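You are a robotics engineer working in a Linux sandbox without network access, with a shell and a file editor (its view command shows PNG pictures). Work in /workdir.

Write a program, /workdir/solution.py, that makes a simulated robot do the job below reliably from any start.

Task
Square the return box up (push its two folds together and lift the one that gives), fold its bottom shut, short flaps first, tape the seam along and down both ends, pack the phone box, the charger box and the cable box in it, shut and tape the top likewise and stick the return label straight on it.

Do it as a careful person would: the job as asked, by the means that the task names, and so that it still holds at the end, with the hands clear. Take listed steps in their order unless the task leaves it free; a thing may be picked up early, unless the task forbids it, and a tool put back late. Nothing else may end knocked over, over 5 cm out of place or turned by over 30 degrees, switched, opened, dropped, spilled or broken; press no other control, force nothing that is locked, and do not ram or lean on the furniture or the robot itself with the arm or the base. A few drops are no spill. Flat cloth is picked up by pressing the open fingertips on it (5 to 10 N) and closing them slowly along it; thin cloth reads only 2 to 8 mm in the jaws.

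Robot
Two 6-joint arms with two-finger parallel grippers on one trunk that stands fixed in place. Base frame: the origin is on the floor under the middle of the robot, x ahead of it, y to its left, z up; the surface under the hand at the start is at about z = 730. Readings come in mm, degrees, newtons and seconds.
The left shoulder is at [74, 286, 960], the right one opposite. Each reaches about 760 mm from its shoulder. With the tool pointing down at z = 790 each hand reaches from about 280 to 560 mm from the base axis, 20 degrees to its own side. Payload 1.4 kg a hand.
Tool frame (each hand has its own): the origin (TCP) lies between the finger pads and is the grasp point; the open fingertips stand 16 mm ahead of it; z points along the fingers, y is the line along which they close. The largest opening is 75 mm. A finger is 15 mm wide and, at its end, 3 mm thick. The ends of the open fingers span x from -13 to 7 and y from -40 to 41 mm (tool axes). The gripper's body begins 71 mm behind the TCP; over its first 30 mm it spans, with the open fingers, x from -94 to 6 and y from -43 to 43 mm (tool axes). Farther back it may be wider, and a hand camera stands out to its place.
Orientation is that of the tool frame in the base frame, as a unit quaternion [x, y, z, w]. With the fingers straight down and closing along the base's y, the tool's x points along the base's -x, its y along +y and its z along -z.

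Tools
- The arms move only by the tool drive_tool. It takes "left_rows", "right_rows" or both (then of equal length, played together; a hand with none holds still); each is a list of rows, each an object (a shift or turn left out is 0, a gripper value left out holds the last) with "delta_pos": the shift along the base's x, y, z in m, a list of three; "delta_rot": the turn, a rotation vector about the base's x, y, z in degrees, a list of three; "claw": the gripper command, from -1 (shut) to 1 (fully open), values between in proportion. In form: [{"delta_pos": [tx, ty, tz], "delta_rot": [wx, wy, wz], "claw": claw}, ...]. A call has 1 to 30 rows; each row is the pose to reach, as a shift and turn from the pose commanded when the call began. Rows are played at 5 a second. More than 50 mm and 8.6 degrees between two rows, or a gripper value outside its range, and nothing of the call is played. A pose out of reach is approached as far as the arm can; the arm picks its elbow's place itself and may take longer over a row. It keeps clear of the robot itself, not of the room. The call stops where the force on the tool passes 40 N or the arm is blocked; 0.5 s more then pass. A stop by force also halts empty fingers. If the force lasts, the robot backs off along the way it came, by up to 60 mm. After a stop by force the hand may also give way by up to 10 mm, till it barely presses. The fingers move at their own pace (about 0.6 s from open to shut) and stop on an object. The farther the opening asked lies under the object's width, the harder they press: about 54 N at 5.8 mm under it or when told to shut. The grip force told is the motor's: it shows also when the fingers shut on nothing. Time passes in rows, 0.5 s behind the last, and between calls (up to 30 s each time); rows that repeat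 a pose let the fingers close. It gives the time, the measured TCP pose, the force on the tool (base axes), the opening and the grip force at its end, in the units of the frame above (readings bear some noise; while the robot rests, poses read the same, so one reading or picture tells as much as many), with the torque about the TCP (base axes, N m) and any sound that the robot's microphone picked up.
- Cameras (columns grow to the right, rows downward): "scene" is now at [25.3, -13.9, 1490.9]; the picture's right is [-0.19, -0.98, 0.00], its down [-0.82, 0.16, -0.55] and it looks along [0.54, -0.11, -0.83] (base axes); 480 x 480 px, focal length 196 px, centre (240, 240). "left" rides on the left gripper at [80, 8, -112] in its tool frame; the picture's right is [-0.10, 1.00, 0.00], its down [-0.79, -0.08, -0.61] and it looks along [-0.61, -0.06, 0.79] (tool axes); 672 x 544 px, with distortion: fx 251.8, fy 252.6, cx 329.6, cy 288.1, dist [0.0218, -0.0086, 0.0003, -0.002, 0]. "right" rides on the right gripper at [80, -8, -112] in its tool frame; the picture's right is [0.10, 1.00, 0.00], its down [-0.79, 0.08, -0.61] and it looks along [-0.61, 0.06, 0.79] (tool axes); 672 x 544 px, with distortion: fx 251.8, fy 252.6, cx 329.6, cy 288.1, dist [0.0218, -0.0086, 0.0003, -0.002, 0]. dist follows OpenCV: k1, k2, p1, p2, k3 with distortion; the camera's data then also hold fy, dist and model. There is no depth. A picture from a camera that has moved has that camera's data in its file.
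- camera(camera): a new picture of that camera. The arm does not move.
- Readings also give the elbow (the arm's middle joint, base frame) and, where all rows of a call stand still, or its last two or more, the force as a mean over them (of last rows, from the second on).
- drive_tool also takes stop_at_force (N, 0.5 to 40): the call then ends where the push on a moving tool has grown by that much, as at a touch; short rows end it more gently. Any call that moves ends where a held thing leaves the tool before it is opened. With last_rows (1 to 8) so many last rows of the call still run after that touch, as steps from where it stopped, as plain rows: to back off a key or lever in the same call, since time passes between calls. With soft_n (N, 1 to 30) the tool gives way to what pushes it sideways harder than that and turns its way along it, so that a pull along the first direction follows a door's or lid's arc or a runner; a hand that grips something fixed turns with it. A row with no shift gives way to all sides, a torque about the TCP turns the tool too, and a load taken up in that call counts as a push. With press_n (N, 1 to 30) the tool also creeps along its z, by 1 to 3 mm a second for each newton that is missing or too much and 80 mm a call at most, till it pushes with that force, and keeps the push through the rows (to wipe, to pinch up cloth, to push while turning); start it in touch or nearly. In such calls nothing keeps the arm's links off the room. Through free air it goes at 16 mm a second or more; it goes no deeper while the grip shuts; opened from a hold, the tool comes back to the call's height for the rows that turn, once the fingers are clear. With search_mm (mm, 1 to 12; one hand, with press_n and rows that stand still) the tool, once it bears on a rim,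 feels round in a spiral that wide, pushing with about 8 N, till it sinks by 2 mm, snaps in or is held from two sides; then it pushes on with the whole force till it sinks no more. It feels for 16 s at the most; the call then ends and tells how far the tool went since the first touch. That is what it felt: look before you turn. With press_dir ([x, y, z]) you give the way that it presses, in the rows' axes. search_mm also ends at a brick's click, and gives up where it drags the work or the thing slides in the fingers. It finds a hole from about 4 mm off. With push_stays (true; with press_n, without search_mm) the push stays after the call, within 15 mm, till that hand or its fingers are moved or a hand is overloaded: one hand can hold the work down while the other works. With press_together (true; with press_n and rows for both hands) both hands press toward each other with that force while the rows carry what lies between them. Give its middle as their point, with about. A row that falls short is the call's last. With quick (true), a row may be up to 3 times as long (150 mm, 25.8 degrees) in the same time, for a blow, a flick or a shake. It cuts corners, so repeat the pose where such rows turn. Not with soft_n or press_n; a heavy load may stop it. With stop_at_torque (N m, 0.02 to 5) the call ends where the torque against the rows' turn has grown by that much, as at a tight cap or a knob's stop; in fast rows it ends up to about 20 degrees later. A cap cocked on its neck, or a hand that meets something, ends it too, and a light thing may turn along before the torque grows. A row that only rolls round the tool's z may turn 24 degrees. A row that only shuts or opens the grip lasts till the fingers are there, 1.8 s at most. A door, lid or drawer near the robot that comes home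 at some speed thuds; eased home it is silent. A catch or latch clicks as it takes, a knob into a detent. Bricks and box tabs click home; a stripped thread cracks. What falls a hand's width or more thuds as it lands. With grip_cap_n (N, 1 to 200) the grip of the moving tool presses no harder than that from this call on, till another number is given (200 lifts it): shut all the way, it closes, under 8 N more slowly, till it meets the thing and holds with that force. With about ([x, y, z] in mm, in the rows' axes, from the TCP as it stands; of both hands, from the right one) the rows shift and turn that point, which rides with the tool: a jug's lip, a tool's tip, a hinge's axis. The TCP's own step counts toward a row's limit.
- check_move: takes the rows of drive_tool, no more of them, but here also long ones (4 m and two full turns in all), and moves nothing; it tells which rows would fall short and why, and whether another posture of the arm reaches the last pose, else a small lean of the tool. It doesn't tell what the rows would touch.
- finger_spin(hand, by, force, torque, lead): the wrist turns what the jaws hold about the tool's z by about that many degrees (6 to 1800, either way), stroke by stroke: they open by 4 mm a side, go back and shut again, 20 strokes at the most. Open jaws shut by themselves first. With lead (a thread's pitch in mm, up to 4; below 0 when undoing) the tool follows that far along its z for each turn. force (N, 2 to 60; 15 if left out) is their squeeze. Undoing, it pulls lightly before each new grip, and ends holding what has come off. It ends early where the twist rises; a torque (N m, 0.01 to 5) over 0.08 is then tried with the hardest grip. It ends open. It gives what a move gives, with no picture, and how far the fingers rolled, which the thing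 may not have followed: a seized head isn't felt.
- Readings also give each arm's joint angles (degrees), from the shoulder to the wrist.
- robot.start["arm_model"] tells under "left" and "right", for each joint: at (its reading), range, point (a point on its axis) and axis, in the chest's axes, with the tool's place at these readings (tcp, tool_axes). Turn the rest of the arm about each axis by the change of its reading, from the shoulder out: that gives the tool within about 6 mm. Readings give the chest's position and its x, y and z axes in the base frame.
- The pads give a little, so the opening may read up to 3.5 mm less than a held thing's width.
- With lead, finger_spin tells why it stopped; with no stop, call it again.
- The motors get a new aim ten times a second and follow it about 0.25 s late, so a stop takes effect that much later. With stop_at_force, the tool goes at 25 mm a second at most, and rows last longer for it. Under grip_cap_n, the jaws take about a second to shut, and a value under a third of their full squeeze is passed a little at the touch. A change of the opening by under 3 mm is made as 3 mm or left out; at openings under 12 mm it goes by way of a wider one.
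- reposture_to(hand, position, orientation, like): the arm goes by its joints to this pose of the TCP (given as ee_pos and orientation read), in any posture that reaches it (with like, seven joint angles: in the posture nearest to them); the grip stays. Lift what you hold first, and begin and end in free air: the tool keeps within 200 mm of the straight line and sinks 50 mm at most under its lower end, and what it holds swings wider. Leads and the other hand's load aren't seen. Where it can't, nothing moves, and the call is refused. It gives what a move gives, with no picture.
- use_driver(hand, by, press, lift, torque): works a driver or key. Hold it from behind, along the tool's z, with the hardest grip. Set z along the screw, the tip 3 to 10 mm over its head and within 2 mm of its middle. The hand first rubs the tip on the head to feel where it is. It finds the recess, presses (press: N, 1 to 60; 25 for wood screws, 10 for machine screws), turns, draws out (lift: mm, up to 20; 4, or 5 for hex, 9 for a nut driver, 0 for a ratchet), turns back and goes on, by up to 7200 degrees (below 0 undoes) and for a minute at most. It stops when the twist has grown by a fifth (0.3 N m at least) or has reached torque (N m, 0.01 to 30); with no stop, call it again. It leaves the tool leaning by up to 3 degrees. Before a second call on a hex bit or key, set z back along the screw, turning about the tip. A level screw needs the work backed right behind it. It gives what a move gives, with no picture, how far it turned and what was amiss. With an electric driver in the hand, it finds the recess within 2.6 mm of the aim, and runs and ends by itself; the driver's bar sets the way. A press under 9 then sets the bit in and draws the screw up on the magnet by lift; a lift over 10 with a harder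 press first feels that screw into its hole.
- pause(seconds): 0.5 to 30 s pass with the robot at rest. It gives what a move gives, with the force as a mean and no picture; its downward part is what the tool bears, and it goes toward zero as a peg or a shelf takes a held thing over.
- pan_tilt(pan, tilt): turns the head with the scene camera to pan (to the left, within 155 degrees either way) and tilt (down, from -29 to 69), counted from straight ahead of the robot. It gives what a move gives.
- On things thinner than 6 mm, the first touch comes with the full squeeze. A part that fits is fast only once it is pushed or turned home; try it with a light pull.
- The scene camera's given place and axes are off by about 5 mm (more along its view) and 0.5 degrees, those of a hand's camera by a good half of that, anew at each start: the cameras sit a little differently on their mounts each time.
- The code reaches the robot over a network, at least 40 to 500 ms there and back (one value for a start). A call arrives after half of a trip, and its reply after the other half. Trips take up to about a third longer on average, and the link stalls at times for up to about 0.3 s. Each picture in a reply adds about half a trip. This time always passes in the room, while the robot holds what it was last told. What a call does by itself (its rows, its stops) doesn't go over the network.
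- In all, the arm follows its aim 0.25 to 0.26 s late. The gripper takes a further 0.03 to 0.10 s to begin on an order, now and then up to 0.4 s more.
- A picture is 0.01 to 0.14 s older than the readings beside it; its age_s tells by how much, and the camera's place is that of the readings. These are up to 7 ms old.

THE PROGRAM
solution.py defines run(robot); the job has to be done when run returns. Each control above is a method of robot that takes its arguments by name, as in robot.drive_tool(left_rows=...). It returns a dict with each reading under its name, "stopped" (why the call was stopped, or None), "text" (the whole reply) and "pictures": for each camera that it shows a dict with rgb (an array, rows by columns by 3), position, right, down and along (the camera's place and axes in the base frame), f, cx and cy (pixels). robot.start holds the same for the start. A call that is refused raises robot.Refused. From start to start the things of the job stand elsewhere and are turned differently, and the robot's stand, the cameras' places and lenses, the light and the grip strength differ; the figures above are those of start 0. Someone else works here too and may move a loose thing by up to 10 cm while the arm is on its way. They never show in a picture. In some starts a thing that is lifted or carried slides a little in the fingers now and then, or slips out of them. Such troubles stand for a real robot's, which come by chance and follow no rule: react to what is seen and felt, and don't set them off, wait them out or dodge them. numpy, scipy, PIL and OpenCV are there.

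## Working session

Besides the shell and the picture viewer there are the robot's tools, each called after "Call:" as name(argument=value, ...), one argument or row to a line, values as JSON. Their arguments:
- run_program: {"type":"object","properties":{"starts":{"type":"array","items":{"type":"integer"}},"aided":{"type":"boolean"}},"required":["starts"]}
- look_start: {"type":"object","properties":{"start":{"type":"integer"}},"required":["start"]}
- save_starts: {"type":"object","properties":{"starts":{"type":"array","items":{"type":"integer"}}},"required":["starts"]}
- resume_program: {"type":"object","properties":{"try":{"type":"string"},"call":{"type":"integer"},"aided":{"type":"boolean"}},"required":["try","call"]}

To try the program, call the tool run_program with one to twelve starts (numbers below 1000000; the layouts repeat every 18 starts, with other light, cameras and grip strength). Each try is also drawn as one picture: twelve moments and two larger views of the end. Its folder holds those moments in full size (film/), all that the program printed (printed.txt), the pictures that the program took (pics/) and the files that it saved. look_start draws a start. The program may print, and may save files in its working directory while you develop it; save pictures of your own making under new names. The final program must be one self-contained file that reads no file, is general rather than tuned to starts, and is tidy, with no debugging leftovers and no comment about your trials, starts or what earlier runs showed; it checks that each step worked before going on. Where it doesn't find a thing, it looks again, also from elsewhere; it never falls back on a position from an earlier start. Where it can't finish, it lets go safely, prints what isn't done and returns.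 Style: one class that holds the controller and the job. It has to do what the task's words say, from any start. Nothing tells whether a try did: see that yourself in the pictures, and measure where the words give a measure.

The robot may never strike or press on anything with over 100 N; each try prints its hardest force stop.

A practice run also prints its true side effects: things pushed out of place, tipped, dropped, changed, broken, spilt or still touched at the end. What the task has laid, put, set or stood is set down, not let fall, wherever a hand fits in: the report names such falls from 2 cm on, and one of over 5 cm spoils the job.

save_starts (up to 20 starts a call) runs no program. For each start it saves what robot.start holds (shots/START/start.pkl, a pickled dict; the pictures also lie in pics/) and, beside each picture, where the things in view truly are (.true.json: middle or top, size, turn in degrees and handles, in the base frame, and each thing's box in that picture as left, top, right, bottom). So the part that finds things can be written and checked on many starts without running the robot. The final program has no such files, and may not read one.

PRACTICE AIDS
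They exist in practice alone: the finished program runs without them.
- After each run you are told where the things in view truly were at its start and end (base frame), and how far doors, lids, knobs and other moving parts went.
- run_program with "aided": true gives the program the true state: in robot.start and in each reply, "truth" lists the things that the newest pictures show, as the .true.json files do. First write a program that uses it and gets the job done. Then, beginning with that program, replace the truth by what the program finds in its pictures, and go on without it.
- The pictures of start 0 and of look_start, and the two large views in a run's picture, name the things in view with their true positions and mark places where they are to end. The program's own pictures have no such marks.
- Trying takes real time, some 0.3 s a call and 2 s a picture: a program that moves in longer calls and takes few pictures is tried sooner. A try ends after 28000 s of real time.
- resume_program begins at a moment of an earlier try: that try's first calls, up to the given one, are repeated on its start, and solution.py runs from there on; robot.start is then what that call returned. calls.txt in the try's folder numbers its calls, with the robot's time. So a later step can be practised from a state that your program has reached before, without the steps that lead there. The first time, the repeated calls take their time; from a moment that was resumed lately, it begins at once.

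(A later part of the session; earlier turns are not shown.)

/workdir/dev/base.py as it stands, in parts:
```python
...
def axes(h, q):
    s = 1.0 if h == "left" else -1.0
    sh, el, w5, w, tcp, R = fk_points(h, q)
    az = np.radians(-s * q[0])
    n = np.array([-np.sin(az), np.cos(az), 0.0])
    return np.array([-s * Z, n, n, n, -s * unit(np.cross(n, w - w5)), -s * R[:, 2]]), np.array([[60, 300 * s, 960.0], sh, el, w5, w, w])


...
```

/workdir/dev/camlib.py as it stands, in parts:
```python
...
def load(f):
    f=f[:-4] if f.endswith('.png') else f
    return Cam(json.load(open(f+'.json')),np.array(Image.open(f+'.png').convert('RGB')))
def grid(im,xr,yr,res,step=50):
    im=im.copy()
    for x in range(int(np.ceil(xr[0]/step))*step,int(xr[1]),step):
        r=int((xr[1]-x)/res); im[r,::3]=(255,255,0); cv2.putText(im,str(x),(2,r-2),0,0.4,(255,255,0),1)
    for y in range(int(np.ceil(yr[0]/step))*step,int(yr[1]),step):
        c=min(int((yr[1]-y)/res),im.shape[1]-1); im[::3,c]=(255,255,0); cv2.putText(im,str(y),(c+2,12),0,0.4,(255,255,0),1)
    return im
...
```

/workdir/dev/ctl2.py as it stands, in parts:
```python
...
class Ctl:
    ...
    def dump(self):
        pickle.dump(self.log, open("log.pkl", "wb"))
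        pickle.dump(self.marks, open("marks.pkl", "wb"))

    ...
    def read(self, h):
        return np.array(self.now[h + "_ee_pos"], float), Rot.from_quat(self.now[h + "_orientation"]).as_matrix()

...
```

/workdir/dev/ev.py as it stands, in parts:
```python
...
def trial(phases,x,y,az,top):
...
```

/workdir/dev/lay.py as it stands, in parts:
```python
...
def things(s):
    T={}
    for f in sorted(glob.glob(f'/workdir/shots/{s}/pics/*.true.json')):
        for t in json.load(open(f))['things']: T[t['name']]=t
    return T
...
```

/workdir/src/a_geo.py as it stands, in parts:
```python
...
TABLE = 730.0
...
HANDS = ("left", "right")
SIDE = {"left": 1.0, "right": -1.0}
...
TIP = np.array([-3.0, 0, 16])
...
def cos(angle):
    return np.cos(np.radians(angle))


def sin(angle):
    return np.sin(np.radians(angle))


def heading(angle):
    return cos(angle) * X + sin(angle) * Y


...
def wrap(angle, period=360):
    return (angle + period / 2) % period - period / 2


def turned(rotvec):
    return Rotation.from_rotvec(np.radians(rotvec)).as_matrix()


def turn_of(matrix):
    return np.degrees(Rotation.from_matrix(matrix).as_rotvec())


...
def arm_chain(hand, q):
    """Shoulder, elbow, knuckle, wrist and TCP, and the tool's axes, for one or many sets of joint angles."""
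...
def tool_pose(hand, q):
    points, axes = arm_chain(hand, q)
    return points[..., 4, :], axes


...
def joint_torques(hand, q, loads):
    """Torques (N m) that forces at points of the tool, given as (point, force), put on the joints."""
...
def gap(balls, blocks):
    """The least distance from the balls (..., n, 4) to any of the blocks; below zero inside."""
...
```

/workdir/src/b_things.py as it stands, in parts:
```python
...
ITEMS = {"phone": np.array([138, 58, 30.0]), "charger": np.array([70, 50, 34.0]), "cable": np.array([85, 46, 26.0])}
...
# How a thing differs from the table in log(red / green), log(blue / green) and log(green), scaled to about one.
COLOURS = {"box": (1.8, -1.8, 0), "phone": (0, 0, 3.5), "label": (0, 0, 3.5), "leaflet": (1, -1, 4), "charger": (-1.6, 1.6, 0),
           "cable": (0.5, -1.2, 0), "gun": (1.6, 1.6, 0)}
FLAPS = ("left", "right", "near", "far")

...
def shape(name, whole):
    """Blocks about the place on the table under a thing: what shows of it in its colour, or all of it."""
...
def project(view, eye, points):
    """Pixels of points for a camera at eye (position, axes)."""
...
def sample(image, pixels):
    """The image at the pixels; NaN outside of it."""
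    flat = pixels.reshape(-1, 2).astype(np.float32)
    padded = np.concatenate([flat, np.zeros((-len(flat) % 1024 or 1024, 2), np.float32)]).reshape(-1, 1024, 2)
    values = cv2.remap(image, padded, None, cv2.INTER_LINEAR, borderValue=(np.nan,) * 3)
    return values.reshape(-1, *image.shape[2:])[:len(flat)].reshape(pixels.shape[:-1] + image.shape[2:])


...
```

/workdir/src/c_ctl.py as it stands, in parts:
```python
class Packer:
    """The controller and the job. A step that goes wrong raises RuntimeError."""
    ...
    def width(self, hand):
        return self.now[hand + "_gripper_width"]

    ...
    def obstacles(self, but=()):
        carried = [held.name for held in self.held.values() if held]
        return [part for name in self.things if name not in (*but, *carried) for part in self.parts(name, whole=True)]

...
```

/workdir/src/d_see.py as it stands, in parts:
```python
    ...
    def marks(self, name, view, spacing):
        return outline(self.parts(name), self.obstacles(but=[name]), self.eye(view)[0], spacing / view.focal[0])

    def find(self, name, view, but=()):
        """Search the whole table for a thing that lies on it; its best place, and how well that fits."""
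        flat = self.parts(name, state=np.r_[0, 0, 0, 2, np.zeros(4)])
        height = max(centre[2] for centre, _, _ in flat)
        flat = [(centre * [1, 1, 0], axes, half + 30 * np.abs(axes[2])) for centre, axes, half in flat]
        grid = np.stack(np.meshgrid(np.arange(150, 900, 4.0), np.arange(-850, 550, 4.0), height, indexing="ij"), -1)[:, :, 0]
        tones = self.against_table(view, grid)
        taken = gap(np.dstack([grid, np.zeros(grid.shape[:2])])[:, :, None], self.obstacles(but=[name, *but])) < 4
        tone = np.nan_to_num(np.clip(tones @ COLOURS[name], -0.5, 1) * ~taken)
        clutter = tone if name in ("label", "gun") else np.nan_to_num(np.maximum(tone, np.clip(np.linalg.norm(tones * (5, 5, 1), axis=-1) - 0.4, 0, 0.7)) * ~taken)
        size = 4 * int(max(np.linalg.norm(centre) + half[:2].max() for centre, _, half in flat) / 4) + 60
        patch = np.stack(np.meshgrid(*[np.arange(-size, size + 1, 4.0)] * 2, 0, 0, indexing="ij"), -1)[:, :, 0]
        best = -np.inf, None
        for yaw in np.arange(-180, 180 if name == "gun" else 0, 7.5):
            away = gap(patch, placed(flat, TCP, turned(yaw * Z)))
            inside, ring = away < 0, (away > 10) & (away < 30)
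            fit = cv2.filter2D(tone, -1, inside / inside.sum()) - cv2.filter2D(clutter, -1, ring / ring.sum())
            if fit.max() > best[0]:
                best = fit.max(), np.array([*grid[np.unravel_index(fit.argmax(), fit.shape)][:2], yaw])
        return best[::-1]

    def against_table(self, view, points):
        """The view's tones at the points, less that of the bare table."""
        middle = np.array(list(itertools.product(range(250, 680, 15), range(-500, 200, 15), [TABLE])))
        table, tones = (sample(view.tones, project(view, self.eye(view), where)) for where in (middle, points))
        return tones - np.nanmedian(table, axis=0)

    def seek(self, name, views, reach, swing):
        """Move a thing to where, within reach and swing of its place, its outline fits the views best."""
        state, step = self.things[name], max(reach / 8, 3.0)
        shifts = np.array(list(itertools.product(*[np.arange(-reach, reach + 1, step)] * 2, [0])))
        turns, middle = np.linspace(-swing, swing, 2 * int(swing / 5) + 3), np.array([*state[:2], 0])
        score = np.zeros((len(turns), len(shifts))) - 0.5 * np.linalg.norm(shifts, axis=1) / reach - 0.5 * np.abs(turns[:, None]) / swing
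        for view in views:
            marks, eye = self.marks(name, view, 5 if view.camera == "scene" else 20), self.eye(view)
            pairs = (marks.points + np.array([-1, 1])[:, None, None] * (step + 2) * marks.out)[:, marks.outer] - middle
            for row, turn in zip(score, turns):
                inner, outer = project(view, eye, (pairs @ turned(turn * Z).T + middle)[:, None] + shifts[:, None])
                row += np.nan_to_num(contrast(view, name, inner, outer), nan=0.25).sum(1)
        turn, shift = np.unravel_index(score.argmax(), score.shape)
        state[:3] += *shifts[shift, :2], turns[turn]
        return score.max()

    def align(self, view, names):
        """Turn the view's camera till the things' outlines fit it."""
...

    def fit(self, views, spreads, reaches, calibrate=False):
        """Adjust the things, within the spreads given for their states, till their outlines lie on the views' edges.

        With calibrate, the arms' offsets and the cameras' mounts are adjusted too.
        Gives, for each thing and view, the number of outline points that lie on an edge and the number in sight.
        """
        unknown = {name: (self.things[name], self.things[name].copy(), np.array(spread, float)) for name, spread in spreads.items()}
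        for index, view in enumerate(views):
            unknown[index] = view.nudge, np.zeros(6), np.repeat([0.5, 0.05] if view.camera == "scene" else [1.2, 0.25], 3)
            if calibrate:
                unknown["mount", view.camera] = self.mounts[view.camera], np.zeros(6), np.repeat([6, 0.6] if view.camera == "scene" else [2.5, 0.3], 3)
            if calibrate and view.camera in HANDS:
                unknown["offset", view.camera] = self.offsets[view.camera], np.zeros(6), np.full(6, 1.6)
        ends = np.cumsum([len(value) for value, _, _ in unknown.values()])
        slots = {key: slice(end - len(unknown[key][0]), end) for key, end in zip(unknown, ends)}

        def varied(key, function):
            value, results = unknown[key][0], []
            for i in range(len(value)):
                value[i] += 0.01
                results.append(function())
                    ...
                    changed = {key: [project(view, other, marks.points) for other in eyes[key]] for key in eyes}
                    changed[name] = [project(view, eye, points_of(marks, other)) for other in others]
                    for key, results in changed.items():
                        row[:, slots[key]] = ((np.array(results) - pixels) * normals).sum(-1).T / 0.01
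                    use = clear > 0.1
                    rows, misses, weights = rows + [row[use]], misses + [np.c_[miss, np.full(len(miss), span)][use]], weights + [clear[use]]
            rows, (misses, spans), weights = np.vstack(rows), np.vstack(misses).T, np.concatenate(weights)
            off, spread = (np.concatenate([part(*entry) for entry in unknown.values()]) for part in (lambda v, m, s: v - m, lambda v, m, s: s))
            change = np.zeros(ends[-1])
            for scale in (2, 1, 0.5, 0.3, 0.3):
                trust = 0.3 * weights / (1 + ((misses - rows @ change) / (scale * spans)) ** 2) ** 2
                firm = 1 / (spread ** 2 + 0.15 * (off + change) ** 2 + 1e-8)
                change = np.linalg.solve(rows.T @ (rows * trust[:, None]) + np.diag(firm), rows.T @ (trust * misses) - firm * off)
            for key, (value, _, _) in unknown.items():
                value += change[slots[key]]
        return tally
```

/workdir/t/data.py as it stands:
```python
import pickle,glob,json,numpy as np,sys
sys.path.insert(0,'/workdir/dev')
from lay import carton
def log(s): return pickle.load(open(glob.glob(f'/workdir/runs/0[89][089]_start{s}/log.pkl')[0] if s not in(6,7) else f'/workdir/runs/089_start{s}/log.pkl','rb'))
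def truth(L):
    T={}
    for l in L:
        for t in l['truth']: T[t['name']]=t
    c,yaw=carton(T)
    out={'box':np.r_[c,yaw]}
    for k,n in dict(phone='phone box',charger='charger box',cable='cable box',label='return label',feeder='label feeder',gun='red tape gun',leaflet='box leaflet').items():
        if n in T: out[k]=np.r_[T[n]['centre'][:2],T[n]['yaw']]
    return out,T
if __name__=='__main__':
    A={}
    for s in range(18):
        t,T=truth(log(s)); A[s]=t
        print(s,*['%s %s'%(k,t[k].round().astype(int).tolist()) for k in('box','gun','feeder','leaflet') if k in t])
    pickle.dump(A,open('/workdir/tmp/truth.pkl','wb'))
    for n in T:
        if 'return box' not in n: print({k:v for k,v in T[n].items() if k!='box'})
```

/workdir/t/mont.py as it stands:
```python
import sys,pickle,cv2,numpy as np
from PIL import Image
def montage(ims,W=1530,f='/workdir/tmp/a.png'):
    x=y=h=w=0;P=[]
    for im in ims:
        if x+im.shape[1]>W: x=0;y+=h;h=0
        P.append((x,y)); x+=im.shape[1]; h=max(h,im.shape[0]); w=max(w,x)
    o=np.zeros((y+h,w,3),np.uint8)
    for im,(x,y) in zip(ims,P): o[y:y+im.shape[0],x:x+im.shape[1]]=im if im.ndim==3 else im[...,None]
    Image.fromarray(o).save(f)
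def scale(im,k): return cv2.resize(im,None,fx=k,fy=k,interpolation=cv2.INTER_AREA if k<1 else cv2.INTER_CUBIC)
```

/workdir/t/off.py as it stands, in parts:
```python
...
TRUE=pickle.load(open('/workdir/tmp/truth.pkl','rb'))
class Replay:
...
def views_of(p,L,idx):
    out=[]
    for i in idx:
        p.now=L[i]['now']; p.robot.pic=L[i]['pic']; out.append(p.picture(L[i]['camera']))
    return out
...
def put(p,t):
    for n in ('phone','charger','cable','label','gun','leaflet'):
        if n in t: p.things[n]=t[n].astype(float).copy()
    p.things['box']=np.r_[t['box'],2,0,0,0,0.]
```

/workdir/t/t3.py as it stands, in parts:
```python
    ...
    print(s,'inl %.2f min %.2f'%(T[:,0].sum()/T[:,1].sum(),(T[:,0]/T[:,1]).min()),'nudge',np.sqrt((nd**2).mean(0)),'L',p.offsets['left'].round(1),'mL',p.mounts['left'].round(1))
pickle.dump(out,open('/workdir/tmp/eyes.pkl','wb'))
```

```bash
cd /workdir/t; cat > t4.py <<'EOF'
exec(open('off.py').read())
D=pickle.load(open('/workdir/tmp/eyes.pkl','rb'))
D=[d for d in D if d['tally'][0]/d['tally'][1]>.8 and d['tally'][0]>90 and d['s'] not in(1,16)]
def eye(h,q,m):
    p,R=tool_pose(h,q); return p+R@m[0],R@m[1]
def diff(a,b): return np.r_[(a[0]-b[0])@b[1],turn_of(b[1].T@a[1])]
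def grav(h,q):
    pts,R=arm_chain(h,q); side=SIDE[h]; ac=heading(90-side*q[0])
    t=joint_torques(h,q,[(np.array([-44,0,-96.]),-9*Z)])
    f=lambda i,pt,w:ac@np.cross(pt-pts[i],-w*Z)/1000
    arm=np.zeros(6); 
    for pt,w,n in(((pts[0]+pts[1])/2,14,1),((pts[1]+pts[2])/2,9,2),(pts[2],4,2),(pts[3],4,3)):
        for j in range(n): arm[1+j]+=f(j,pt,w)
    return t+arm
for d in D:
    h,q=d['h'],d['q']; q0=q+np.linalg.lstsq(np.eye(6),np.zeros(6),rcond=None)[0]
    for it in range(2):
        e0=eye(h,q0,d['mount']); J=np.array([diff(eye(h,q0+e*.01,d['mount']),e0)/.01 for e in np.eye(6)]).T
        r=diff(d['eye'],e0)+J@(q0-q)
        if not it: q0=q+np.linalg.solve(J,r)*.8
    d['J'],d['r'],d['t']=J,r,grav(h,q); d['e0']=e0
    d['B']=np.array([diff((turned(e[3:]*.01)@(e0[0]-[0,0,960])+[0,0,960]+e[:3]*.01,turned(e[3:]*.01)@e0[1]),e0)/.01 for e in np.eye(6)]).T
W=1/np.array([1,1,1,.2,.2,.2])
def test(tag,glob,per=None,sd=1,show=True):
    keys=sorted({(d['s'],d['h']) for d in D}); ng=glob(D[0]).shape[1]; npr=0 if per is None else per(D[0]).shape[1]; k=12+npr
    A=np.zeros((6*len(D),ng+k*len(keys))); b=np.zeros(6*len(D))
    for i,d in enumerate(D):
        o=ng+k*keys.index((d['s'],d['h'])); A[6*i:6*i+6,:ng]=glob(d); A[6*i:6*i+6,o:o+12]=np.c_[d['J'],np.eye(6)]
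        if npr: A[6*i:6*i+6,o+12:o+k]=per(d)
        b[6*i:6*i+6]=d['r']
    w=np.tile(W,len(D)); pr=1/np.r_[[10]*ng,np.tile(np.r_[[1.5]*6,2,2,4,.3,.3,.3,np.ones(npr)*sd],len(keys))]**2
    Aw=A*w[:,None]; Hi=np.linalg.inv(Aw.T@Aw+np.diag(pr)); x=Hi@(Aw.T@(b*w)); lev=((Aw@Hi)*Aw).sum(1)
    res=((b-A@x)/(1-lev)).reshape(-1,6); P=x[ng:].reshape(-1,k)
    print(tag,'loo',np.sqrt((res**2).mean(0)),'g',x[:ng].round(2))
    if show: print('   mean',P.mean(0),'\n   sd',P.std(0))
    return res,P
n=lambda d:np.zeros((6,0))
print(len(D),'torque range',np.min([d['t'] for d in D],0),np.max([d['t'] for d in D],0))
test('none',n)
G=lambda d:(d['J']*d['t'])[:,1:]
test('flex',G)
GS=lambda d:np.c_[G(d),(d['J']*np.tanh(d['t']/.05))[:,3:]]
test('flex+play',GS,show=False)
GG=lambda d:np.c_[G(d),d['J']*np.sign(d['cmd']-d['q'])]
test('flex+dir',GG,show=False)
test('flex per',G,G,np.array([.05,.05,.3,.3,.3]))
test('base per',G,lambda d:d['B'],np.array([2,2,2,.3,.3,.3]),show=False)
test('gain per',G,lambda d:d['J']*np.radians(d['q']-[25,20,100,30,90,0]),.5)
test('sin per',G,lambda d:np.c_[d['J']*sin(d['q']),d['J']*cos(d['q'])],.4,show=False)
test('sin2 per',G,lambda d:np.c_[d['J']*sin(2*d['q']),d['J']*cos(2*d['q'])],.3,show=False)
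EOF
python3 t4.py
```

```text
332 torque range [ 0.    5.17  4.74 -0.35 -0.37 -0.  ] [ 0.   11.02  6.71  1.52  0.47  0.  ]
none loo [0.89 0.95 0.83 0.34 0.36 0.32] g []
   mean [-0.1   0.04 -0.56  1.25  0.47 -0.23  0.28 -0.8   1.72  0.02 -0.03 -0.04] 
   sd [0.71 0.75 1.23 2.29 1.15 2.06 1.67 2.03 5.21 0.19 0.18 0.12]
flex loo [0.7  0.77 0.69 0.23 0.18 0.15] g [0.02 0.01 0.67 0.43 0.  ]
   mean [-0.11 -0.14 -0.83  1.18  0.4  -0.25  0.29 -1.3   2.11  0.08 -0.01 -0.03] 
   sd [0.71 0.75 1.23 2.28 1.15 2.05 1.6  2.03 5.21 0.2  0.16 0.13]
flex+play loo [0.7  0.77 0.69 0.23 0.18 0.15] g [0.02 0.01 0.65 0.4  0.   0.03 0.01 0.  ]
flex+dir loo [0.69 0.77 0.74 0.23 0.17 0.14] g [ 0.01  0.    0.67  0.43  0.   -0.03  0.03 -0.   -0.02 -0.01 -0.01]
flex per loo [0.61 0.79 0.7  0.21 0.16 0.13] g [0.02 0.01 0.67 0.43 0.  ]
   mean [-0.11 -0.14 -0.85  1.18  0.4  -0.25  0.29 -1.3   2.11  0.08 -0.01 -0.03  0.    0.    0.    0.    0.  ] 
   sd [0.71 0.89 1.22 2.23 1.15 2.05 1.58 2.07 5.22 0.2  0.15 0.13 0.02 0.01 0.15 0.24 0.  ]
base per loo [0.55 0.71 0.65 0.2  0.18 0.14] g [0.03 0.   0.68 0.53 0.  ]
gain per loo [0.54 0.75 0.68 0.22 0.16 0.17] g [0.05 0.01 0.68 0.44 0.  ]
   mean [-0.11 -0.37 -0.82  1.16  0.4  -0.24  0.29 -1.31  2.08  0.08 -0.01 -0.03 -0.01 -0.11  0.13  0.06 -0.   -0.  ] 
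   sd [0.7  0.79 1.24 2.29 1.15 2.05 1.59 1.93 5.01 0.21 0.15 0.12 0.1  0.1  0.13 0.15 0.15 0.04]
sin per loo [0.54 0.75 0.69 0.22 0.17 0.17] g [0.04 0.02 0.66 0.46 0.  ]
sin2 per loo [0.54 0.75 0.7  0.22 0.18 0.18] g [0.05 0.01 0.68 0.5  0.  ]
```

```bash
cd /workdir/t; sed -i 's/^FLEX = .*/FLEX = np.array([0.0, 0.03, 0.03, 0.68, 0.5, 0.5])    # degrees per N m between reading and link/' ../src/a_geo.py
sed -i 's/np.repeat(\[6, 0.6\] if view.camera == "scene" else \[2.5, 0.3\], 3)/np.array([5, 5, 10, 0.5, 0.5, 0.5]) \/ (1 + (view.camera in HANDS))/; s/np.full(6, 1.6)/np.array([0.8, 0.9, 1.5, 2.5, 1.3, 2.1])/; s/else \[1.2, 0.25\]/else [0.8, 0.2]/' ../src/d_see.py
cat > t5.py <<'EOF'
exec(open('off.py').read())
out=[];ims=[]
for s in range(0,18,2):
    L=log(s); p=Packer(Replay(L)); put(p,TRUE[s]); N=['box','phone','charger','cable','label']
    V=views_of(p,L,range(25))
    for v in V[1:]: p.align(v,N)
    t=p.fit(V,{n:[.5,.5,.4]+[1e-3]*(len(p.things[n])-3) for n in N},(8,5,3,2,2),True)
    for h in HANDS:
        vs=[v for v,l in zip(V,L) if v.camera==h and l['now'][h+'_gripper_width']>74]
        g=np.sort([v.rgb[...,1] for v in vs],0)[-2:].mean(0); g=scale(g,4)
        v=vs[0]; e=p.mounts[h]; eye=(v.position+v.axes@e[:3],v.axes@turned(e[3:])); eye0=(v.position,v.axes)
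        P=np.array([[7,-38.5,16],[7,38.5,16.]]); o=[]
        for u,u0 in zip(project(v,eye,P),project(v,eye0,P)):
            a=(u0*4).astype(int); c=g[a[1]-70:a[1]+70,a[0]-70:a[0]+70]; m=c<(np.percentile(c,3)+np.percentile(c,60))/2
            yy,xx=np.nonzero(m); top=yy.min(); tip=(np.array([xx[yy<top+5].mean(),top])+a-70+.5)/4-.5
            o.append(np.r_[tip-u,tip-u0])
        o=np.array(o); out.append(np.r_[o.mean(0),(o[1]-o[0])[[0,2]]]); 
    if s<4: ims.append(np.clip(g[800:1500,900:1800]*1.3,0,255).astype(np.uint8)[::2,::2])
out=np.array(out)
for i in(0,1): print('mean',out[i::2].mean(0),'sd (du dv | nominal du dv | sep, nominal sep)',out[i::2].std(0))
montage(ims)
EOF
python3 t5.py
```

```text
mean [0.04 1.53 0.62 3.98 0.84 0.84] sd (du dv | nominal du dv | sep, nominal sep) [1.41 2.59 3.29 3.28 2.45 3.59]
mean [ 0.8   0.89 -0.8   2.36 -0.71  3.67] sd (du dv | nominal du dv | sep, nominal sep) [1.53 3.27 2.67 2.9  1.96 4.66]
```

```bash
cd /workdir/src && python3 - <<'EOF'
s=open('d_see.py').read()
s=s.replace('''        tone = np.nan_to_num(np.clip(tones @ COLOURS[name], -0.5, 1) * ~taken)
        clutter = tone if name in ("label", "gun") else np.nan_to_num(np.maximum(tone, np.clip(np.linalg.norm(tones * (5, 5, 1), axis=-1) - 0.4, 0, 0.7)) * ~taken)
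''','''        tone = cv2.morphologyEx(np.nan_to_num(np.clip(tones @ COLOURS[name], -0.5, 1)) * ~taken, cv2.MORPH_CLOSE, np.ones((3, 3)))
        on_table = self.table_map(tones)
''')
s=s.replace("fit = cv2.filter2D(tone, -1, inside / inside.sum()) - cv2.filter2D(clutter, -1, ring / ring.sum())","fit = cv2.filter2D(tone, -1, inside / inside.sum() - ring / ring.sum()) * on_table")
s=s.replace('''        grid = np.stack(np.meshgrid(np.arange(150, 900, 4.0), np.arange(-850, 550, 4.0), height, indexing="ij"), -1)[:, :, 0]
''','''        grid = GRID + height * Z
''')
s=s.replace("on_table = self.table_map(tones)","on_table = self.to_edge(grid) > 10")
s=s.replace('''    def seek(''','''    def map_table(self, view):
        """Take the table's rim from a view of it."""
        tones = np.nan_to_num(self.against_table(view, GRID + TABLE * Z), nan=9)
        bare = (np.abs(tones[..., 0] - tones[..., 1]) < 0.07) & (np.abs(tones[..., 2]) < 0.35)
        _, labels, stats, _ = cv2.connectedComponentsWithStats(cv2.morphologyEx(bare.astype(np.uint8), cv2.MORPH_OPEN, np.ones((5, 5))))
        points = GRID[labels == 1 + stats[1:, cv2.CC_STAT_AREA].argmax()]
        self.rim = cv2.minAreaRect(points[:, :2].astype(np.float32))

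    def to_edge(self, points):
        """How far the points are inside the table's rim."""
        centre, size, yaw = self.rim
        return (np.array(size) / 2 - np.abs((points - [*centre, 0]) @ turned(yaw * Z))[..., :2]).min(-1)

    def seek(''')
s=s.replace('''unknown["mount", view.camera] = self.mounts[view.camera], np.zeros(6), np.array([5, 5, 10, 0.5, 0.5, 0.5]) / (1 + (view.camera in HANDS))''',
'''unknown["mount", view.camera] = self.mounts[view.camera], *calibrate[view.camera]''')
s=s.replace('''    def fit(self''','''    def mount_from_fingers(self, views):
        """What is known of a hand camera's mount, as mean and spread, from where it sees the open fingertips."""
        view, equations = views[0], []
        backdrop = np.sort([view.rgb[..., 1] for view in views], axis=0)[-2:].mean(0)
        for side in (-1, 1):
            tip = np.array([6.2, 38.5 * side, 15.5])
            guess = project(view, (view.position, view.axes), tip)
            patch = cv2.resize(cv2.getRectSubPix(backdrop, (35, 35), guess.tolist()), None, fx=4, fy=4, interpolation=cv2.INTER_CUBIC)
            rows, columns = np.nonzero(patch <= np.percentile(patch, (3, 60)).mean())
            apex = guess + (np.array([columns[rows < rows.min() + 5].mean(), rows.min()]) - 69.5) / 4
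            across = np.c_[np.eye(2), (view.centre - apex) / view.focal]
            equations += list(np.c_[across, across @ ((tip - view.position) @ view.axes)])
        equations = np.array(equations)
        shift, miss = np.linalg.lstsq(equations[:, :3], equations[:, 3], rcond=None)[:2]
        if miss.sum() > 1.5 or np.abs(shift).max() > 15:
            return np.zeros(6), np.array([2.5, 2.5, 5, 0.25, 0.25, 0.25])
        return np.r_[shift, 0, 0, 0], np.array([0.7, 0.7, 1.2, 0.25, 0.25, 0.25])

    def fit(self''')
s=s.replace("calibrate=False","calibrate=None").replace("With calibrate, the arms'","With calibrate (mean and spread of each camera's mount), the arms'")
s+='''
    def survey_table(self, view):
        """Find everything in a view of the whole table; give the names of what was not found."""
        self.map_table(view)
        trials = []
        for place in itertools.product((600, 800), (-400, -200, 0, 200)):
            self.things["leaflet"] = np.array([*place, -90.0])
            self.seek("leaflet", [view], 110, 15)
            trials.append((self.seek("leaflet", [view], 30, 6), self.things["leaflet"]))
        self.things["leaflet"] = max(trials, key=lambda trial: trial[0])[1]
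        for name in ("box", "gun", "label", "charger", "phone", "cable"):
            if name not in self.things:
                state, fit = self.find(name, view)
                self.fits[name] = fit
                if fit > 0.5:
                    self.things[name] = np.r_[state, 2, 0, 0, 0, 0] if name == "box" else state
                    self.seek(name, [view], 12, 90 if name == "charger" else 12)

    def calibrate(self, views):
        """Fit the arms' offsets, the cameras' mounts and the things' places to views from many postures."""
        mounts = {hand: self.mount_from_fingers([view for view in views if view.camera == hand]) for hand in HANDS}
        mounts["scene"] = np.zeros(6), np.array([5, 5, 10, 0.5, 0.5, 0.5])
        spreads = {name: np.pad([15, 15, 6], (0, len(state) - 3)) for name, state in self.things.items()}
        self.fit(views[:1], spreads, (6, 4, 3))
        for reaches in ((12, 8, 5, 3), (5, 3, 2, 2)):
            for view in views[1:]:
                view.nudge[:] = 0
                self.align(view, ("box", "label", *ITEMS))
            tally = self.fit(views, spreads, reaches, mounts)
        return tally
'''
open('d_see.py','w').write(s)
s=open('b_things.py').read()
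s=s.replace('FLAPS = (','GRID = np.stack(np.meshgrid(np.arange(150, 1000, 4.0), np.arange(-950, 600, 4.0), 0, indexing="ij"), -1)[:, :, 0]\nFLAPS = (')
open('b_things.py','w').write(s)
EOF
cd ../t; cat > t6.py <<'EOF'
exec(open('off.py').read())
R=[]
for s in range(int(sys.argv[1]),18,2):
    L=log(s); p=Packer(Replay(L)); p.fits={}; t0=time.time()
    idx=[i for i,l in enumerate(L[:25]) if not i or l['view'] in eval(sys.argv[2])]
    V=views_of(p,L,idx); p.survey_table(V[0]); t=p.calibrate(V); T=sum(t.values())
    lab=p.things['label']
    e={n:np.r_[(p.things[n][:2]-TRUE[s][n][:2]),wrap(p.things[n][2]-TRUE[s][n][2],180)] for n in p.things if n in TRUE[s]}
    c=cv2.boxPoints(p.rim)
    print(s,'%.0fs'%(time.time()-t0),'ph %.2f'%p.fits['phone'],'inl %.2f/%.2f'%(T[:,0].sum()/T[:,1].sum(),(T[:,0]/T[:,1]).min()),*['%s %.0f,%.0f,%.1f'%(n[:2],*v) for n,v in e.items()],'y',np.sort(c[:,1]).round().astype(int), 'x',c[:,0].max().round())
    R.append((s,p.offsets,p.mounts,p.things))
pickle.dump(R,open('/workdir/tmp/cal%s.pkl'%sys.argv[1],'wb'))
EOF
export OMP_NUM_THREADS=1; (python3 t6.py 0 "(0,1,2,3,5,6,8)" > ../tmp/o0 2>&1 &  python3 t6.py 1 "(0,1,2,3,5,6,8)" > ../tmp/o1 2>&1; wait); cat ../tmp/o0 ../tmp/o1
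```

```text
0 8s ph 0.71 inl 0.86/0.74 le 2,-1,0.3 bo -3,-2,-0.5 gu 1,1,0.2 la -1,-2,-0.4 ch -1,-1,-0.6 ph 342,-549,-40.6 ca -0,-1,-1.0 y [-878 -878  310  310] x 934.0
2 8s ph 0.78 inl 0.86/0.76 le 12,20,1.3 bo 3,8,1.4 gu 14,23,1.5 la -1,16,0.8 ch 3,13,1.2 ph -3,10,1.2 ca -4,13,1.1 y [-778 -773  411  415] x 967.0
4 8s ph 0.78 inl 0.83/0.67 le -1,-1,0.1 bo -4,-2,-0.3 gu -3,3,-0.1 la -4,-2,-0.1 ch -5,-1,-0.5 ph 248,-236,-18.5 ca -3,-1,-0.7 y [-739 -732  469  476] x 932.0
6 8s ph 0.79 inl 0.84/0.69 le -6,-7,-0.4 bo -10,-4,-0.7 gu -11,1,-0.2 la -8,-6,-0.4 ch -6,-2,-1.1 ph 100,-298,9.3 ca -7,-5,-0.8 y [-849 -844  362  367] x 939.0
8 8s ph 0.79 inl 0.84/0.63 le 1,18,1.7 bo -4,11,1.7 gu 6,13,1.4 la -12,13,1.4 ch -9,7,1.4 ph 225,-306,48.1 ca -11,10,1.8 y [-896 -892  319  323] x 939.0
10 8s ph 0.77 inl 0.90/0.83 le -10,-27,-1.7 bo -13,-11,-1.9 la -3,-20,-2.2 ch -2,-13,-2.1 ph 5,-16,-2.8 ca 1,-24,-2.1 y [-914 -914  270  270] x 946.0
12 8s ph 0.82 inl 0.82/0.44 le -2,-15,-1.3 bo -7,-9,-1.2 gu -13,-7,-1.5 la 0,-12,-1.2 ch -3,-6,-1.7 ph 311,-245,16.6 ca 0,-7,-0.9 y [-878 -878  318  318] x 910.0
14 8s ph 0.79 inl 0.85/0.74 le 4,4,1.2 bo -2,1,0.3 gu 3,6,0.5 la -4,1,0.0 ch -3,0,0.5 ph 288,-472,61.0 ca -3,-0,0.2 y [-878 -878  318  318] x 962.0
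16 8s ph 0.78 inl 0.80/0.59 le -15,-9,-0.8 bo -18,-5,-0.4 gu -18,2,-0.8 la -15,-7,-0.8 ch -14,-3,-0.4 ph 220,-421,71.3 ca -14,-5,-1.2 y [-795 -789  397  403] x 917.0
1 8s ph 0.85 inl 0.85/0.68 le -21,-11,-1.2 bo -21,-3,-1.1 gu -24,1,-1.1 la -17,-10,-1.1 ch -14,-4,-1.3 ph -15,-7,-1.2 ca -12,-8,-1.0 y [-822 -822  362  362] x 898.0
3 8s ph 0.73 inl 0.85/0.74 le -1,8,1.2 bo -9,-0,0.9 gu -1,2,0.4 la -12,5,0.6 ch -11,0,0.3 ph 165,-279,23.5 ca -11,3,0.5 y [-866 -866  318  318] x 958.0
5 8s ph 0.90 inl 0.89/0.83 le 14,11,1.2 bo 8,7,0.8 gu 14,13,1.0 la 3,8,0.4 ch 5,4,0.6 ph 5,2,0.4 ca 5,6,1.2 y [-934 -934  270  270] x 914.0
7 8s ph 0.88 inl 0.85/0.69 le 4,4,0.5 bo 0,1,0.2 gu 5,5,0.3 la -2,3,0.1 ch -1,1,0.4 ph 79,-282,25.5 ca -1,2,0.3 y [-822 -822  362  362] x 898.0
9 8s ph 0.83 inl 0.89/0.79 le 14,37,3.3 bo 12,18,2.9 gu 30,27,3.6 la -6,24,2.4 ch -15,25,2.6 ph -5,18,3.0 ca 2,26,3.7 y [-797 -793  410  414] x 979.0
11 8s ph 0.90 inl 0.85/0.63 le -2,-13,-0.7 bo -6,-10,-1.1 gu -9,-5,-0.8 la -2,-13,-0.8 ch -0,-8,-1.5 ph 350,-291,55.8 ca -1,-12,-0.8 y [-834 -834  374  374] x 930.0
13 8s ph 0.73 inl 0.84/0.69 le -3,-6,-0.5 bo -6,-5,-0.5 gu -5,-0,0.3 la -4,-7,-0.2 ch -1,-5,-0.9 ph -89,237,-87.2 ca -1,-6,-0.4 y [-850 -850  362  362] x 918.0
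15 8s ph 0.82 inl 0.86/0.75 le 10,11,0.8 bo 2,5,0.9 gu 8,14,1.6 la -0,7,0.5 ch 2,4,1.3 ph 361,-445,24.6 ca 1,6,1.3 y [-874 -874  310  310] x 898.0
17 8s ph 0.86 inl 0.85/0.65 le -5,-10,-1.0 bo -9,-7,-0.7 gu -8,-2,0.1 la -4,-8,-1.0 ch 0,-6,-1.2 ph 29,-294,40.4 ca -4,-5,-0.6 y [-902 -902  310  310] x 930.0
```

```bash
cd /workdir/src && python3 - <<'EOF'
s=open('d_see.py').read()
s=s.replace('''taken = gap(np.dstack([grid, np.zeros(grid.shape[:2])])[:, :, None], self.obstacles(but=[name, *but])) < 4''',
'''taken = self.covered(view, grid, self.obstacles(but=[name, *but]))''')
s=s.replace('''    def against_table(''','''    def covered(self, view, grid, blocks):
        """Where on the grid the view shows one of the blocks."""
        eye, mask = self.eye(view), np.zeros(view.tones.shape[:2], np.float32)
        for centre, axes, half in blocks:
            corners = project(view, eye, centre + (np.array(list(itertools.product((-1, 1), repeat=3))) * (half + 3)) @ axes.T)
            cv2.fillConvexPoly(mask, cv2.convexHull(np.round(corners).astype(np.int32)), 1)
        return sample(mask, project(view, eye, grid)) > 0.5

    def against_table(''')
s=s.replace("firm = 1 / (spread ** 2 + 0.15 * (off + change) ** 2 + 1e-8)","firm = 1 / (spread ** 2 + loose * (off + change) ** 2 + 1e-8)")
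s=s.replace("            change = np.zeros(ends[-1])\n","            change, loose = np.zeros(ends[-1]), np.zeros(ends[-1])\n            for index in range(len(views)):\n                loose[slots[index]] = 0.1\n")
s=s.replace("np.zeros(6), np.array([5, 5, 10, 0.5, 0.5, 0.5])","np.zeros(6), np.array([4, 4, 8, 0.35, 0.35, 0.35]) * GAUGE")
s=s.replace("else [0.8, 0.2]","else NUDGE")
open('d_see.py','w').write(s)
EOF
cd ../t; cat > t6.py <<'EOF'
exec(open('off.py').read())
GAUGE,NUDGE=eval(sys.argv[1]); E=[];G=[]
for s in eval(sys.argv[3]):
    L=log(s); p=Packer(Replay(L)); p.fits={}; t0=time.time(); GAUGE,NUDGE=eval(sys.argv[1])
    idx=[i for i,l in enumerate(L[:25]) if not i or l['view'] in eval(sys.argv[2])]
    V=views_of(p,L,idx); p.survey_table(V[0]); t=p.calibrate(V); T=sum(t.values())
    e={n:np.r_[(p.things[n][:2]-TRUE[s][n][:2]),wrap(p.things[n][2]-TRUE[s][n][2],180)] for n in ('phone','charger','cable','label','box')}
    G.append(e['box'])
    if max(np.abs(v[:2]-e['box'][:2]).max() for v in e.values())>25: print(s,'bad',e)
    W=views_of(p,L,[i for i,l in enumerate(L[:25]) if i and l['view'] in (9,10,11)]); NUDGE=[6,1.5]
    before=[p.eye(w) for w in W]
    t=sum(p.fit(W,{n:[1e-3]*len(p.things[n]) for n in e},(7,5,3,2,2)).values())
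    for w,b,tt in zip(W,before,t):
        a=p.eye(w); tip=(TIP-w.position)@w.axes
        if tt[0]>70: E.append(a[0]+a[1]@tip-b[0]-b[1]@tip)
E=np.array(E)
print(sys.argv[1:3],len(E),'tip rms',np.sqrt((E**2).mean(0)),'mean',E.mean(0),'max',np.abs(E).max(0),'gauge',np.sqrt((np.array(G)**2).mean(0)))
EOF
export OMP_NUM_THREADS=1; V="(0,1,2,3,5,6,8)"; (python3 t6.py "1,[.8,.2]" $V "range(0,18,2)" > ../tmp/o0 2>&1 &  python3 t6.py ".3,[1.5,.3]" $V "range(0,18,2)" > ../tmp/o1 2>&1; wait); cat ../tmp/o0 ../tmp/o1
```

```text
4 bad {'phone': array([-245.59,  313.8 ,  -87.16]), 'charger': array([-4.88, -0.85, -0.22]), 'cable': array([-3.6 , -0.37, -0.7 ]), 'label': array([-4.49, -1.5 , -0.06]), 'box': array([-4.09, -1.69, -0.21])}
12 bad {'phone': array([-152.34,  174.23,   19.76]), 'charger': array([-1.29, -4.43, -1.34]), 'cable': array([ 0.67, -5.39, -0.52]), 'label': array([ 1.25, -8.46, -0.93]), 'box': array([-4.78, -6.74, -0.97])}
16 bad {'phone': array([-376.31,   85.54,  -79.47]), 'charger': array([-14.59,  -3.4 ,  -0.33]), 'cable': array([-14.26,  -5.77,  -1.27]), 'label': array([-15.38,  -6.93,  -0.7 ]), 'box': array([-18.38,  -5.78,  -0.54])}
['1,[.8,.2]', '(0,1,2,3,5,6,8)'] 48 tip rms [2.3  1.56 1.62] mean [-1.39 -0.18  0.82] max [6.63 3.61 4.54] gauge [8.31 6.22 0.95]
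4 bad {'phone': array([-245.57,  316.31,  -87.36]), 'charger': array([-2.53,  1.55, -0.49]), 'cable': array([-2.42,  1.91, -0.47]), 'label': array([-3.09,  1.54,  0.1 ]), 'box': array([-1.84,  0.44, -0.03])}
12 bad {'phone': array([-152.77,  175.91,   16.77]), 'charger': array([-0.39, -1.22, -0.89]), 'cable': array([ 1.28, -0.93, -0.17]), 'label': array([ 1.38, -2.3 , -0.49]), 'box': array([-2.28, -2.38, -0.63])}
16 bad {'phone': array([-366.1 ,   85.94,  -78.99]), 'charger': array([-12.29,  -2.32,   0.16]), 'cable': array([-11.98,  -3.23,  -0.7 ]), 'label': array([-12.51,  -2.7 ,  -0.14]), 'box': array([-13.88,  -3.87,  -0.25])}
['.3,[1.5,.3]', '(0,1,2,3,5,6,8)'] 48 tip rms [2.21 1.55 1.63] mean [-1.02 -0.15  0.69] max [5.44 4.   4.53] gauge [6.77 4.58 0.88]
```

```bash
cd /workdir/t; sed -i 's/np.array(\[4, 4, 8, 0.35, 0.35, 0.35\]) \* GAUGE/np.array([2, 2, 4, 0.2, 0.2, 0.2])/; s/else NUDGE/else [1.2, 0.25]/' ../src/d_see.py; cat > t7.py <<'EOF'
exec(open('off.py').read())
ims=[]
for s in (4,12,16):
    L=log(s); p=Packer(Replay(L)); p.fits={}; v,=views_of(p,L,[0]); p.survey_table(v)
    im=v.rgb.clip(0,255).astype(np.uint8); im[np.isnan(v.tones[...,0])]//=2; im=scale(im,1.5)
    for n in p.things:
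        for u in project(v,p.eye(v),p.marks(n,v,3).points): cv2.circle(im,tuple(((u+.5)*1.5).astype(int).tolist()),0,(0,255,0),-1)
    ims.append(im[130:560,:500])
montage(ims)
EOF
python3 t7.py
```

```text
(no output)
```

View /workdir/tmp/a.png

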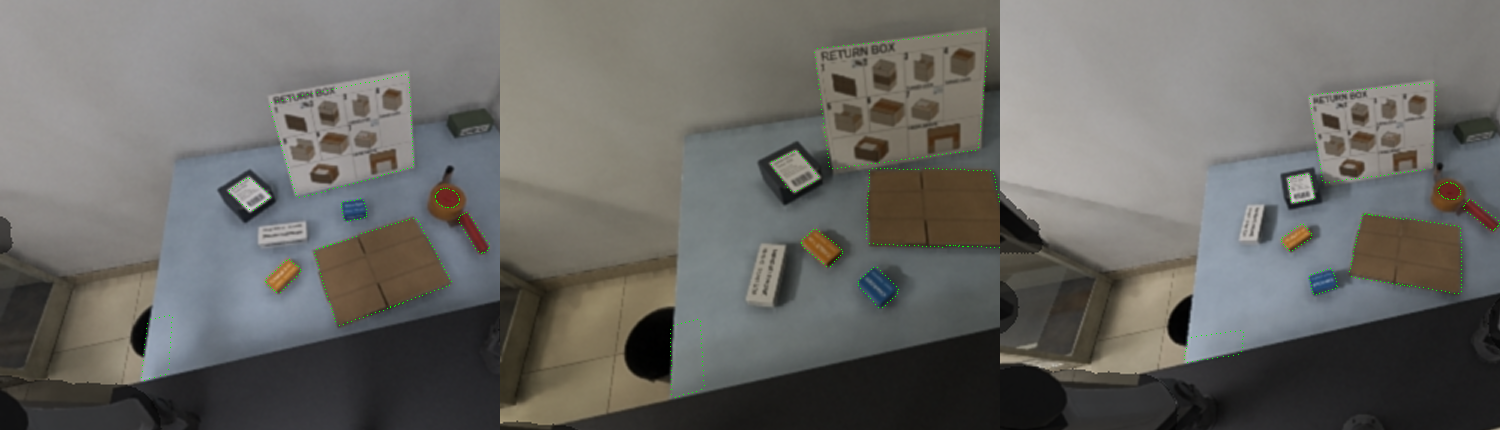

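```bash
cd /workdir/src && python3 - <<'EOF'
s=open('d_see.py').read()
s=s.replace("np.clip(tones @ COLOURS[name], -0.5, 1)) * ~taken","np.clip(tones @ COLOURS[name], -0.5 * (name == \"label\"), 1)) * ~taken")
s=s.replace('("box", "gun", "label", "charger", "phone", "cable")','("box", "gun", "label", "charger", "cable", "phone")')
open('d_see.py','w').write(s)
s=open('b_things.py').read()
s=s.replace('"phone": (0, 0, 3.5)','"phone": (1.5, -1.5, 2.8)')
open('b_things.py','w').write(s)
EOF
cd ../t; cat > t7.py <<'EOF'
exec(open('off.py').read())
for s in range(18):
    L=log(s); p=Packer(Replay(L)); p.fits={}; v,=views_of(p,L,[0 if s%2 else -1]); p.survey_table(v)
    print(s,'%.2f'%p.fits['phone'],max(int(np.abs(p.things[n][:2]-t[:2]).max()) for n,t in TRUE[s].items() if n!='feeder'),max(int(abs(wrap(p.things[n][2]-t[2],180))) for n,t in TRUE[s].items() if n!='feeder'),end=' | ')
    if s==10: print(p.things['gun'])
EOF
python3 t7.py; cd ../dev; sed -n 1,60p e7.py; cat e41.py e42.py e46.py | grep -v '^$'
```

```text
0 0.66 13 2 | 1 0.79 12 3 | 2 0.78 11 2 | 3 0.67 19 4 | 4 0.70 8 4 | 5 0.80 10 1 | 6 0.66 17 2 | 7 0.62 14 4 | 8 0.61 20 2 | 9 0.69 8 6 | 10 0.73 16 3 | [ 561. -665.   -3.]

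START, RESUME = 7, None

def carry(c, h, name, to, yaw):
    t = c.T[name]
    p = np.array(t["centre"]); p[2] = 752
    tilt = 0 if name == "charger box" else 22
    R = max((frame(-Z, s * dirn(t["yaw"])) @ rot(Y, k * tilt) for s in (1, -1) for k in (1, -1)), key=lambda R: margin(h, p + 60 * Z, R))
    c.swing(h, p + 60 * Z, R, 1)
    c.go(h, p, step=25)
    c.grip(h, -1, 6, grip_cap_n=15); c.show(name, [h])
    c.go(h, p + 50 * Z)
    q = np.array([*to, 753])
    R2 = max((rot(Z, yaw - t["yaw"] + k) @ R for k in (0, 90, 180, 270)), key=lambda R: margin(h, q + 50 * Z, R))
    c.swing(h, q + 50 * Z, R2)
    c.go(h, q, step=15)
    c.grip(h, 1)
    c.go(h, q + 100 * Z)

def go(c, robot):
    c.park("right")
    carry(c, "left", "charger box", (300, 300), 0)
    carry(c, "left", "cable box", (500, 300), 0)
    c.state("cleared")
    m, u = flat(c)
    R = radial("right", m, 170)
    c.swing("right", *at(m + 60 * Z, R), -1)
    c.go("right", *at(m + 12 * Z, R), step=15)
    c.loads["right"] = [(TIP, 4 * Z)]
    c.grip("right", None); c.show("press", ["right"])
    goal = np.array([400, -70, 730.0])
    c.go("right", *at(goal + 12 * Z, R), step=15); c.show("dragged", ["right"])
    c.loads["right"] = []
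    c.by("right", 80 * Z)
    c.state("dragged")
    m, u = flat(c)
    P = lambda m, u, z: [at(m + s * 110 * u + z * Z, radial(h, m + s * 110 * u, 170)) for h, s in zip(HANDS, (-1, 1))]
    a, b = P(m, u, 60)
    c.play({"left": c.arc("left", c.aim["left"], *a, -1), "right": c.arc("right", c.aim["right"], *b, -1)})
    c.both(*P(m, u, 12), step=15)
    c.loads = {h: [(TIP, 4 * Z)] for h in HANDS}
    c.both(*P(m, u, 11), n=4); c.show("press")
    c.both(*P(goal, -Y, 11), step=8); c.show("turned")
    c.loads = {h: [] for h in HANDS}
    c.both(*P(goal, -Y, 70))
    c.state("turned")
    c.mark("flat")
    square(c)


def square(c):
    zl, zr = 2, 9
    m, u = flat(c)
    t = np.radians(58)
    RL = frame(-Z * np.cos(t) + u * np.sin(t), -X)
    t = np.radians(48)
    RR = frame(-Z * np.cos(t) - u * np.sin(t), -X)
    A, B, C = m - 165 * u, m + 25 * u + 4 * Z, m + 165 * u
    c.both(at(A - 20 * u + 60 * Z, RL), at(C + 20 * u + 60 * Z, RR), -1)
    c.both(at(A - 20 * u + zl * Z, RL), at(C + 20 * u + zr * Z, RR), step=15)
START, RESUME = 7, ("076_start7", "phone box")
def go(c, robot):
    fake = type(robot).__name__ == "Fake"
    if fake: c.mem["expect"], c.mem["expect_u"] = np.array([352, -37, 820.]), dirn(-125)
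    c.park('left')
    m, u, w = standing(c)
    dragbox(c, m, u, (485, -210), -64)
    m, u, w = standing(c)
    c.mark("dragged")
    shorts2(c, m, u, w, end="top")
    c.mark("shorts")
    m, u, w = standing(c)
    def leave():
        c.loads["right"] = []
        c.go("right", *holdshorts(c, m, u, w, 100), step=25)
        c.park("right")
    longs2(c, m, u, w, -1, (487, -210), -64, between=leave)
    m, u, w = standing(c)
    longs2(c, m, u, w, 1, (452, -165), -56)
    m, u, w = standing(c)
    c.mark("creased")
    takegun(c, 12)
    if c.now["right_gripper_width"] < 10 and not fake: return
    c.swing("right", *gunat(c, m + 160 * u + 50 * Z, -20, -u))
    c.go("right", *gunat(c, m + 160 * u - 20 * Z, -20, -u))
    holdlongs(c, m, u, w, 13)
    m, u, w = standing(c); guntruth(c)
    c.mark("ready")
    tape(c, m, u, w, 0)
    c.mark("half")
    tape(c, m, u, w, 1)
    c.mark("edge")
    tape(c, m, u, w, 2)
    c.mark("cut")
    c.loads["left"] = []
    c.grip("left", None, 4)
    c.by("left", 50 * Z - 20 * u)
    c.go("right", *gunat(c, m + 100 * u + 90 * Z, 0, -u))
    putgun(c, np.array([399, -473, 759.0]), rot(Z, 49))
    c.park("right")
    c.park("left")
    m, u, w = standing(c)
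    c.mark("taped")
START, RESUME = 7, ("080_start7", "creased")
def go(c, robot):
    fake = type(robot).__name__ == "Fake"
    if fake: c.mem["expect"], c.mem["expect_u"] = np.array([454, -166, 820.]), dirn(-56)
    m, u, w = standing(c)
    takegun(c, 12)
    if c.now["right_gripper_width"] < 10 and not fake: return
    c.swing("right", *gunat(c, m + 160 * u + 50 * Z, -20, -u))
    c.go("right", *gunat(c, m + 160 * u - 20 * Z, -20, -u))
    holdlongs(c, m, u, w, 10.3)
    m, u, w = standing(c); guntruth(c)
    c.mark("ready")
    tape(c, m, u, w, 0)
    c.mark("half")
    tape(c, m, u, w, 1)
    c.mark("edge")
    tape(c, m, u, w, 2)
    c.mark("cut")
    c.loads["left"] = []
    c.grip("left", None, 4)
    c.by("left", 50 * Z - 20 * u)
    c.go("right", *gunat(c, m + 100 * u + 90 * Z, 0, -u))
    putgun(c, np.array([399, -473, 759.0]), rot(Z, 49))
    c.park("right")
    c.park("left")
    m, u, w = standing(c)
    c.mark("taped")
START, RESUME = 7, ("086_start7", "label")
def go(c, robot):
    fake = type(robot).__name__ == "Fake"
    if fake: c.mem["expect"], c.mem["expect_u"] = np.array([437, -238, 820.]), dirn(-46)
    h = "left"
    c.park("right")
    m, u, w = standing(c)
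    shove(c, m, u, (485, -235), -75)
    c.park("right")
    m, u, w = standing(c)
    top = m + 6 * Z
    def lab(tag):
        c.snap("right")
        t = c.T["return label"]
        print(tag, (np.array([u, w, Z]) @ (np.array(t["centre"]) - top)).round(0), "yaw", t["yaw"] + 90 - np.degrees(np.arctan2(u[1], u[0])).round(), "tilt", t["tilt"], t["foot_top_z"], "F", c.felt(h).round(1), c.now["left_gripper_width"])
    P = lambda a, z, pitch: at(top + a * u + z * Z, labeltool(u, pitch, 1))
    peek(c, "right", top + 130 * u - 150 * w + 130 * Z, top)
    c.go(h, *P(-55, 90, 8)); c.settle(h, 1); lab("over")
    for a, z, pitch in ((-45, 45, 8), (-45, 33, 8), (-49, 22, 14), (-52, 12, 21), (-53, 5, 26)):
        c.go(h, *P(a, z, pitch), step=5, turn=3, about=TIP); lab("z%d" % z)
    c.mark("laid")
    R = frame(-Z - 0.15 * u + 0.2 * w, -w)
    press = lambda a, z, b=0: at(top + a * u + b * w + z * Z, R)
    c.swing("right", *press(25, 60), -1)
    c.go("right", *press(25, 4), step=15)
    c.loads["right"] = [(TIP, 5 * Z)]
    c.go("right", *press(25, 0), n=4); lab("pressed")
    c.go(h, *P(-53, 11, 26), -0.65, n=4); lab("open")
    for a, z in ((-63, 12), (-75, 14), (-95, 18), (-130, 40)):
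        c.go(h, *P(a, z, 26), step=5); lab("back%d" % a)
    c.snap(h)
    c.mark("free")Traceback (most recent call last):
  File "/workdir/t/t7.py", line 4, in <module>
    print(s,'%.2f'%p.fits['phone'],max(int(np.abs(p.things[n][:2]-t[:2]).max()) for n,t in TRUE[s].items() if n!='feeder'),max(int(abs(wrap(p.things[n][2]-t[2],180))) for n,t in TRUE[s].items() if n!='feeder'),end=' | ')
                                   ~~~^^^^^^^^^^^^^^^^^^^^^^^^^^^^^^^^^^^^^^^^^^^^^^^^^^^^^^^^^^^^^^^^^^^^^^^^^^^^^^^^^^^^
  File "/workdir/t/t7.py", line 4, in <genexpr>
    print(s,'%.2f'%p.fits['phone'],max(int(np.abs(p.things[n][:2]-t[:2]).max()) for n,t in TRUE[s].items() if n!='feeder'),max(int(abs(wrap(p.things[n][2]-t[2],180))) for n,t in TRUE[s].items() if n!='feeder'),end=' | ')
                                                  ~~~~~~~~^^^
KeyError: 'phone'
```

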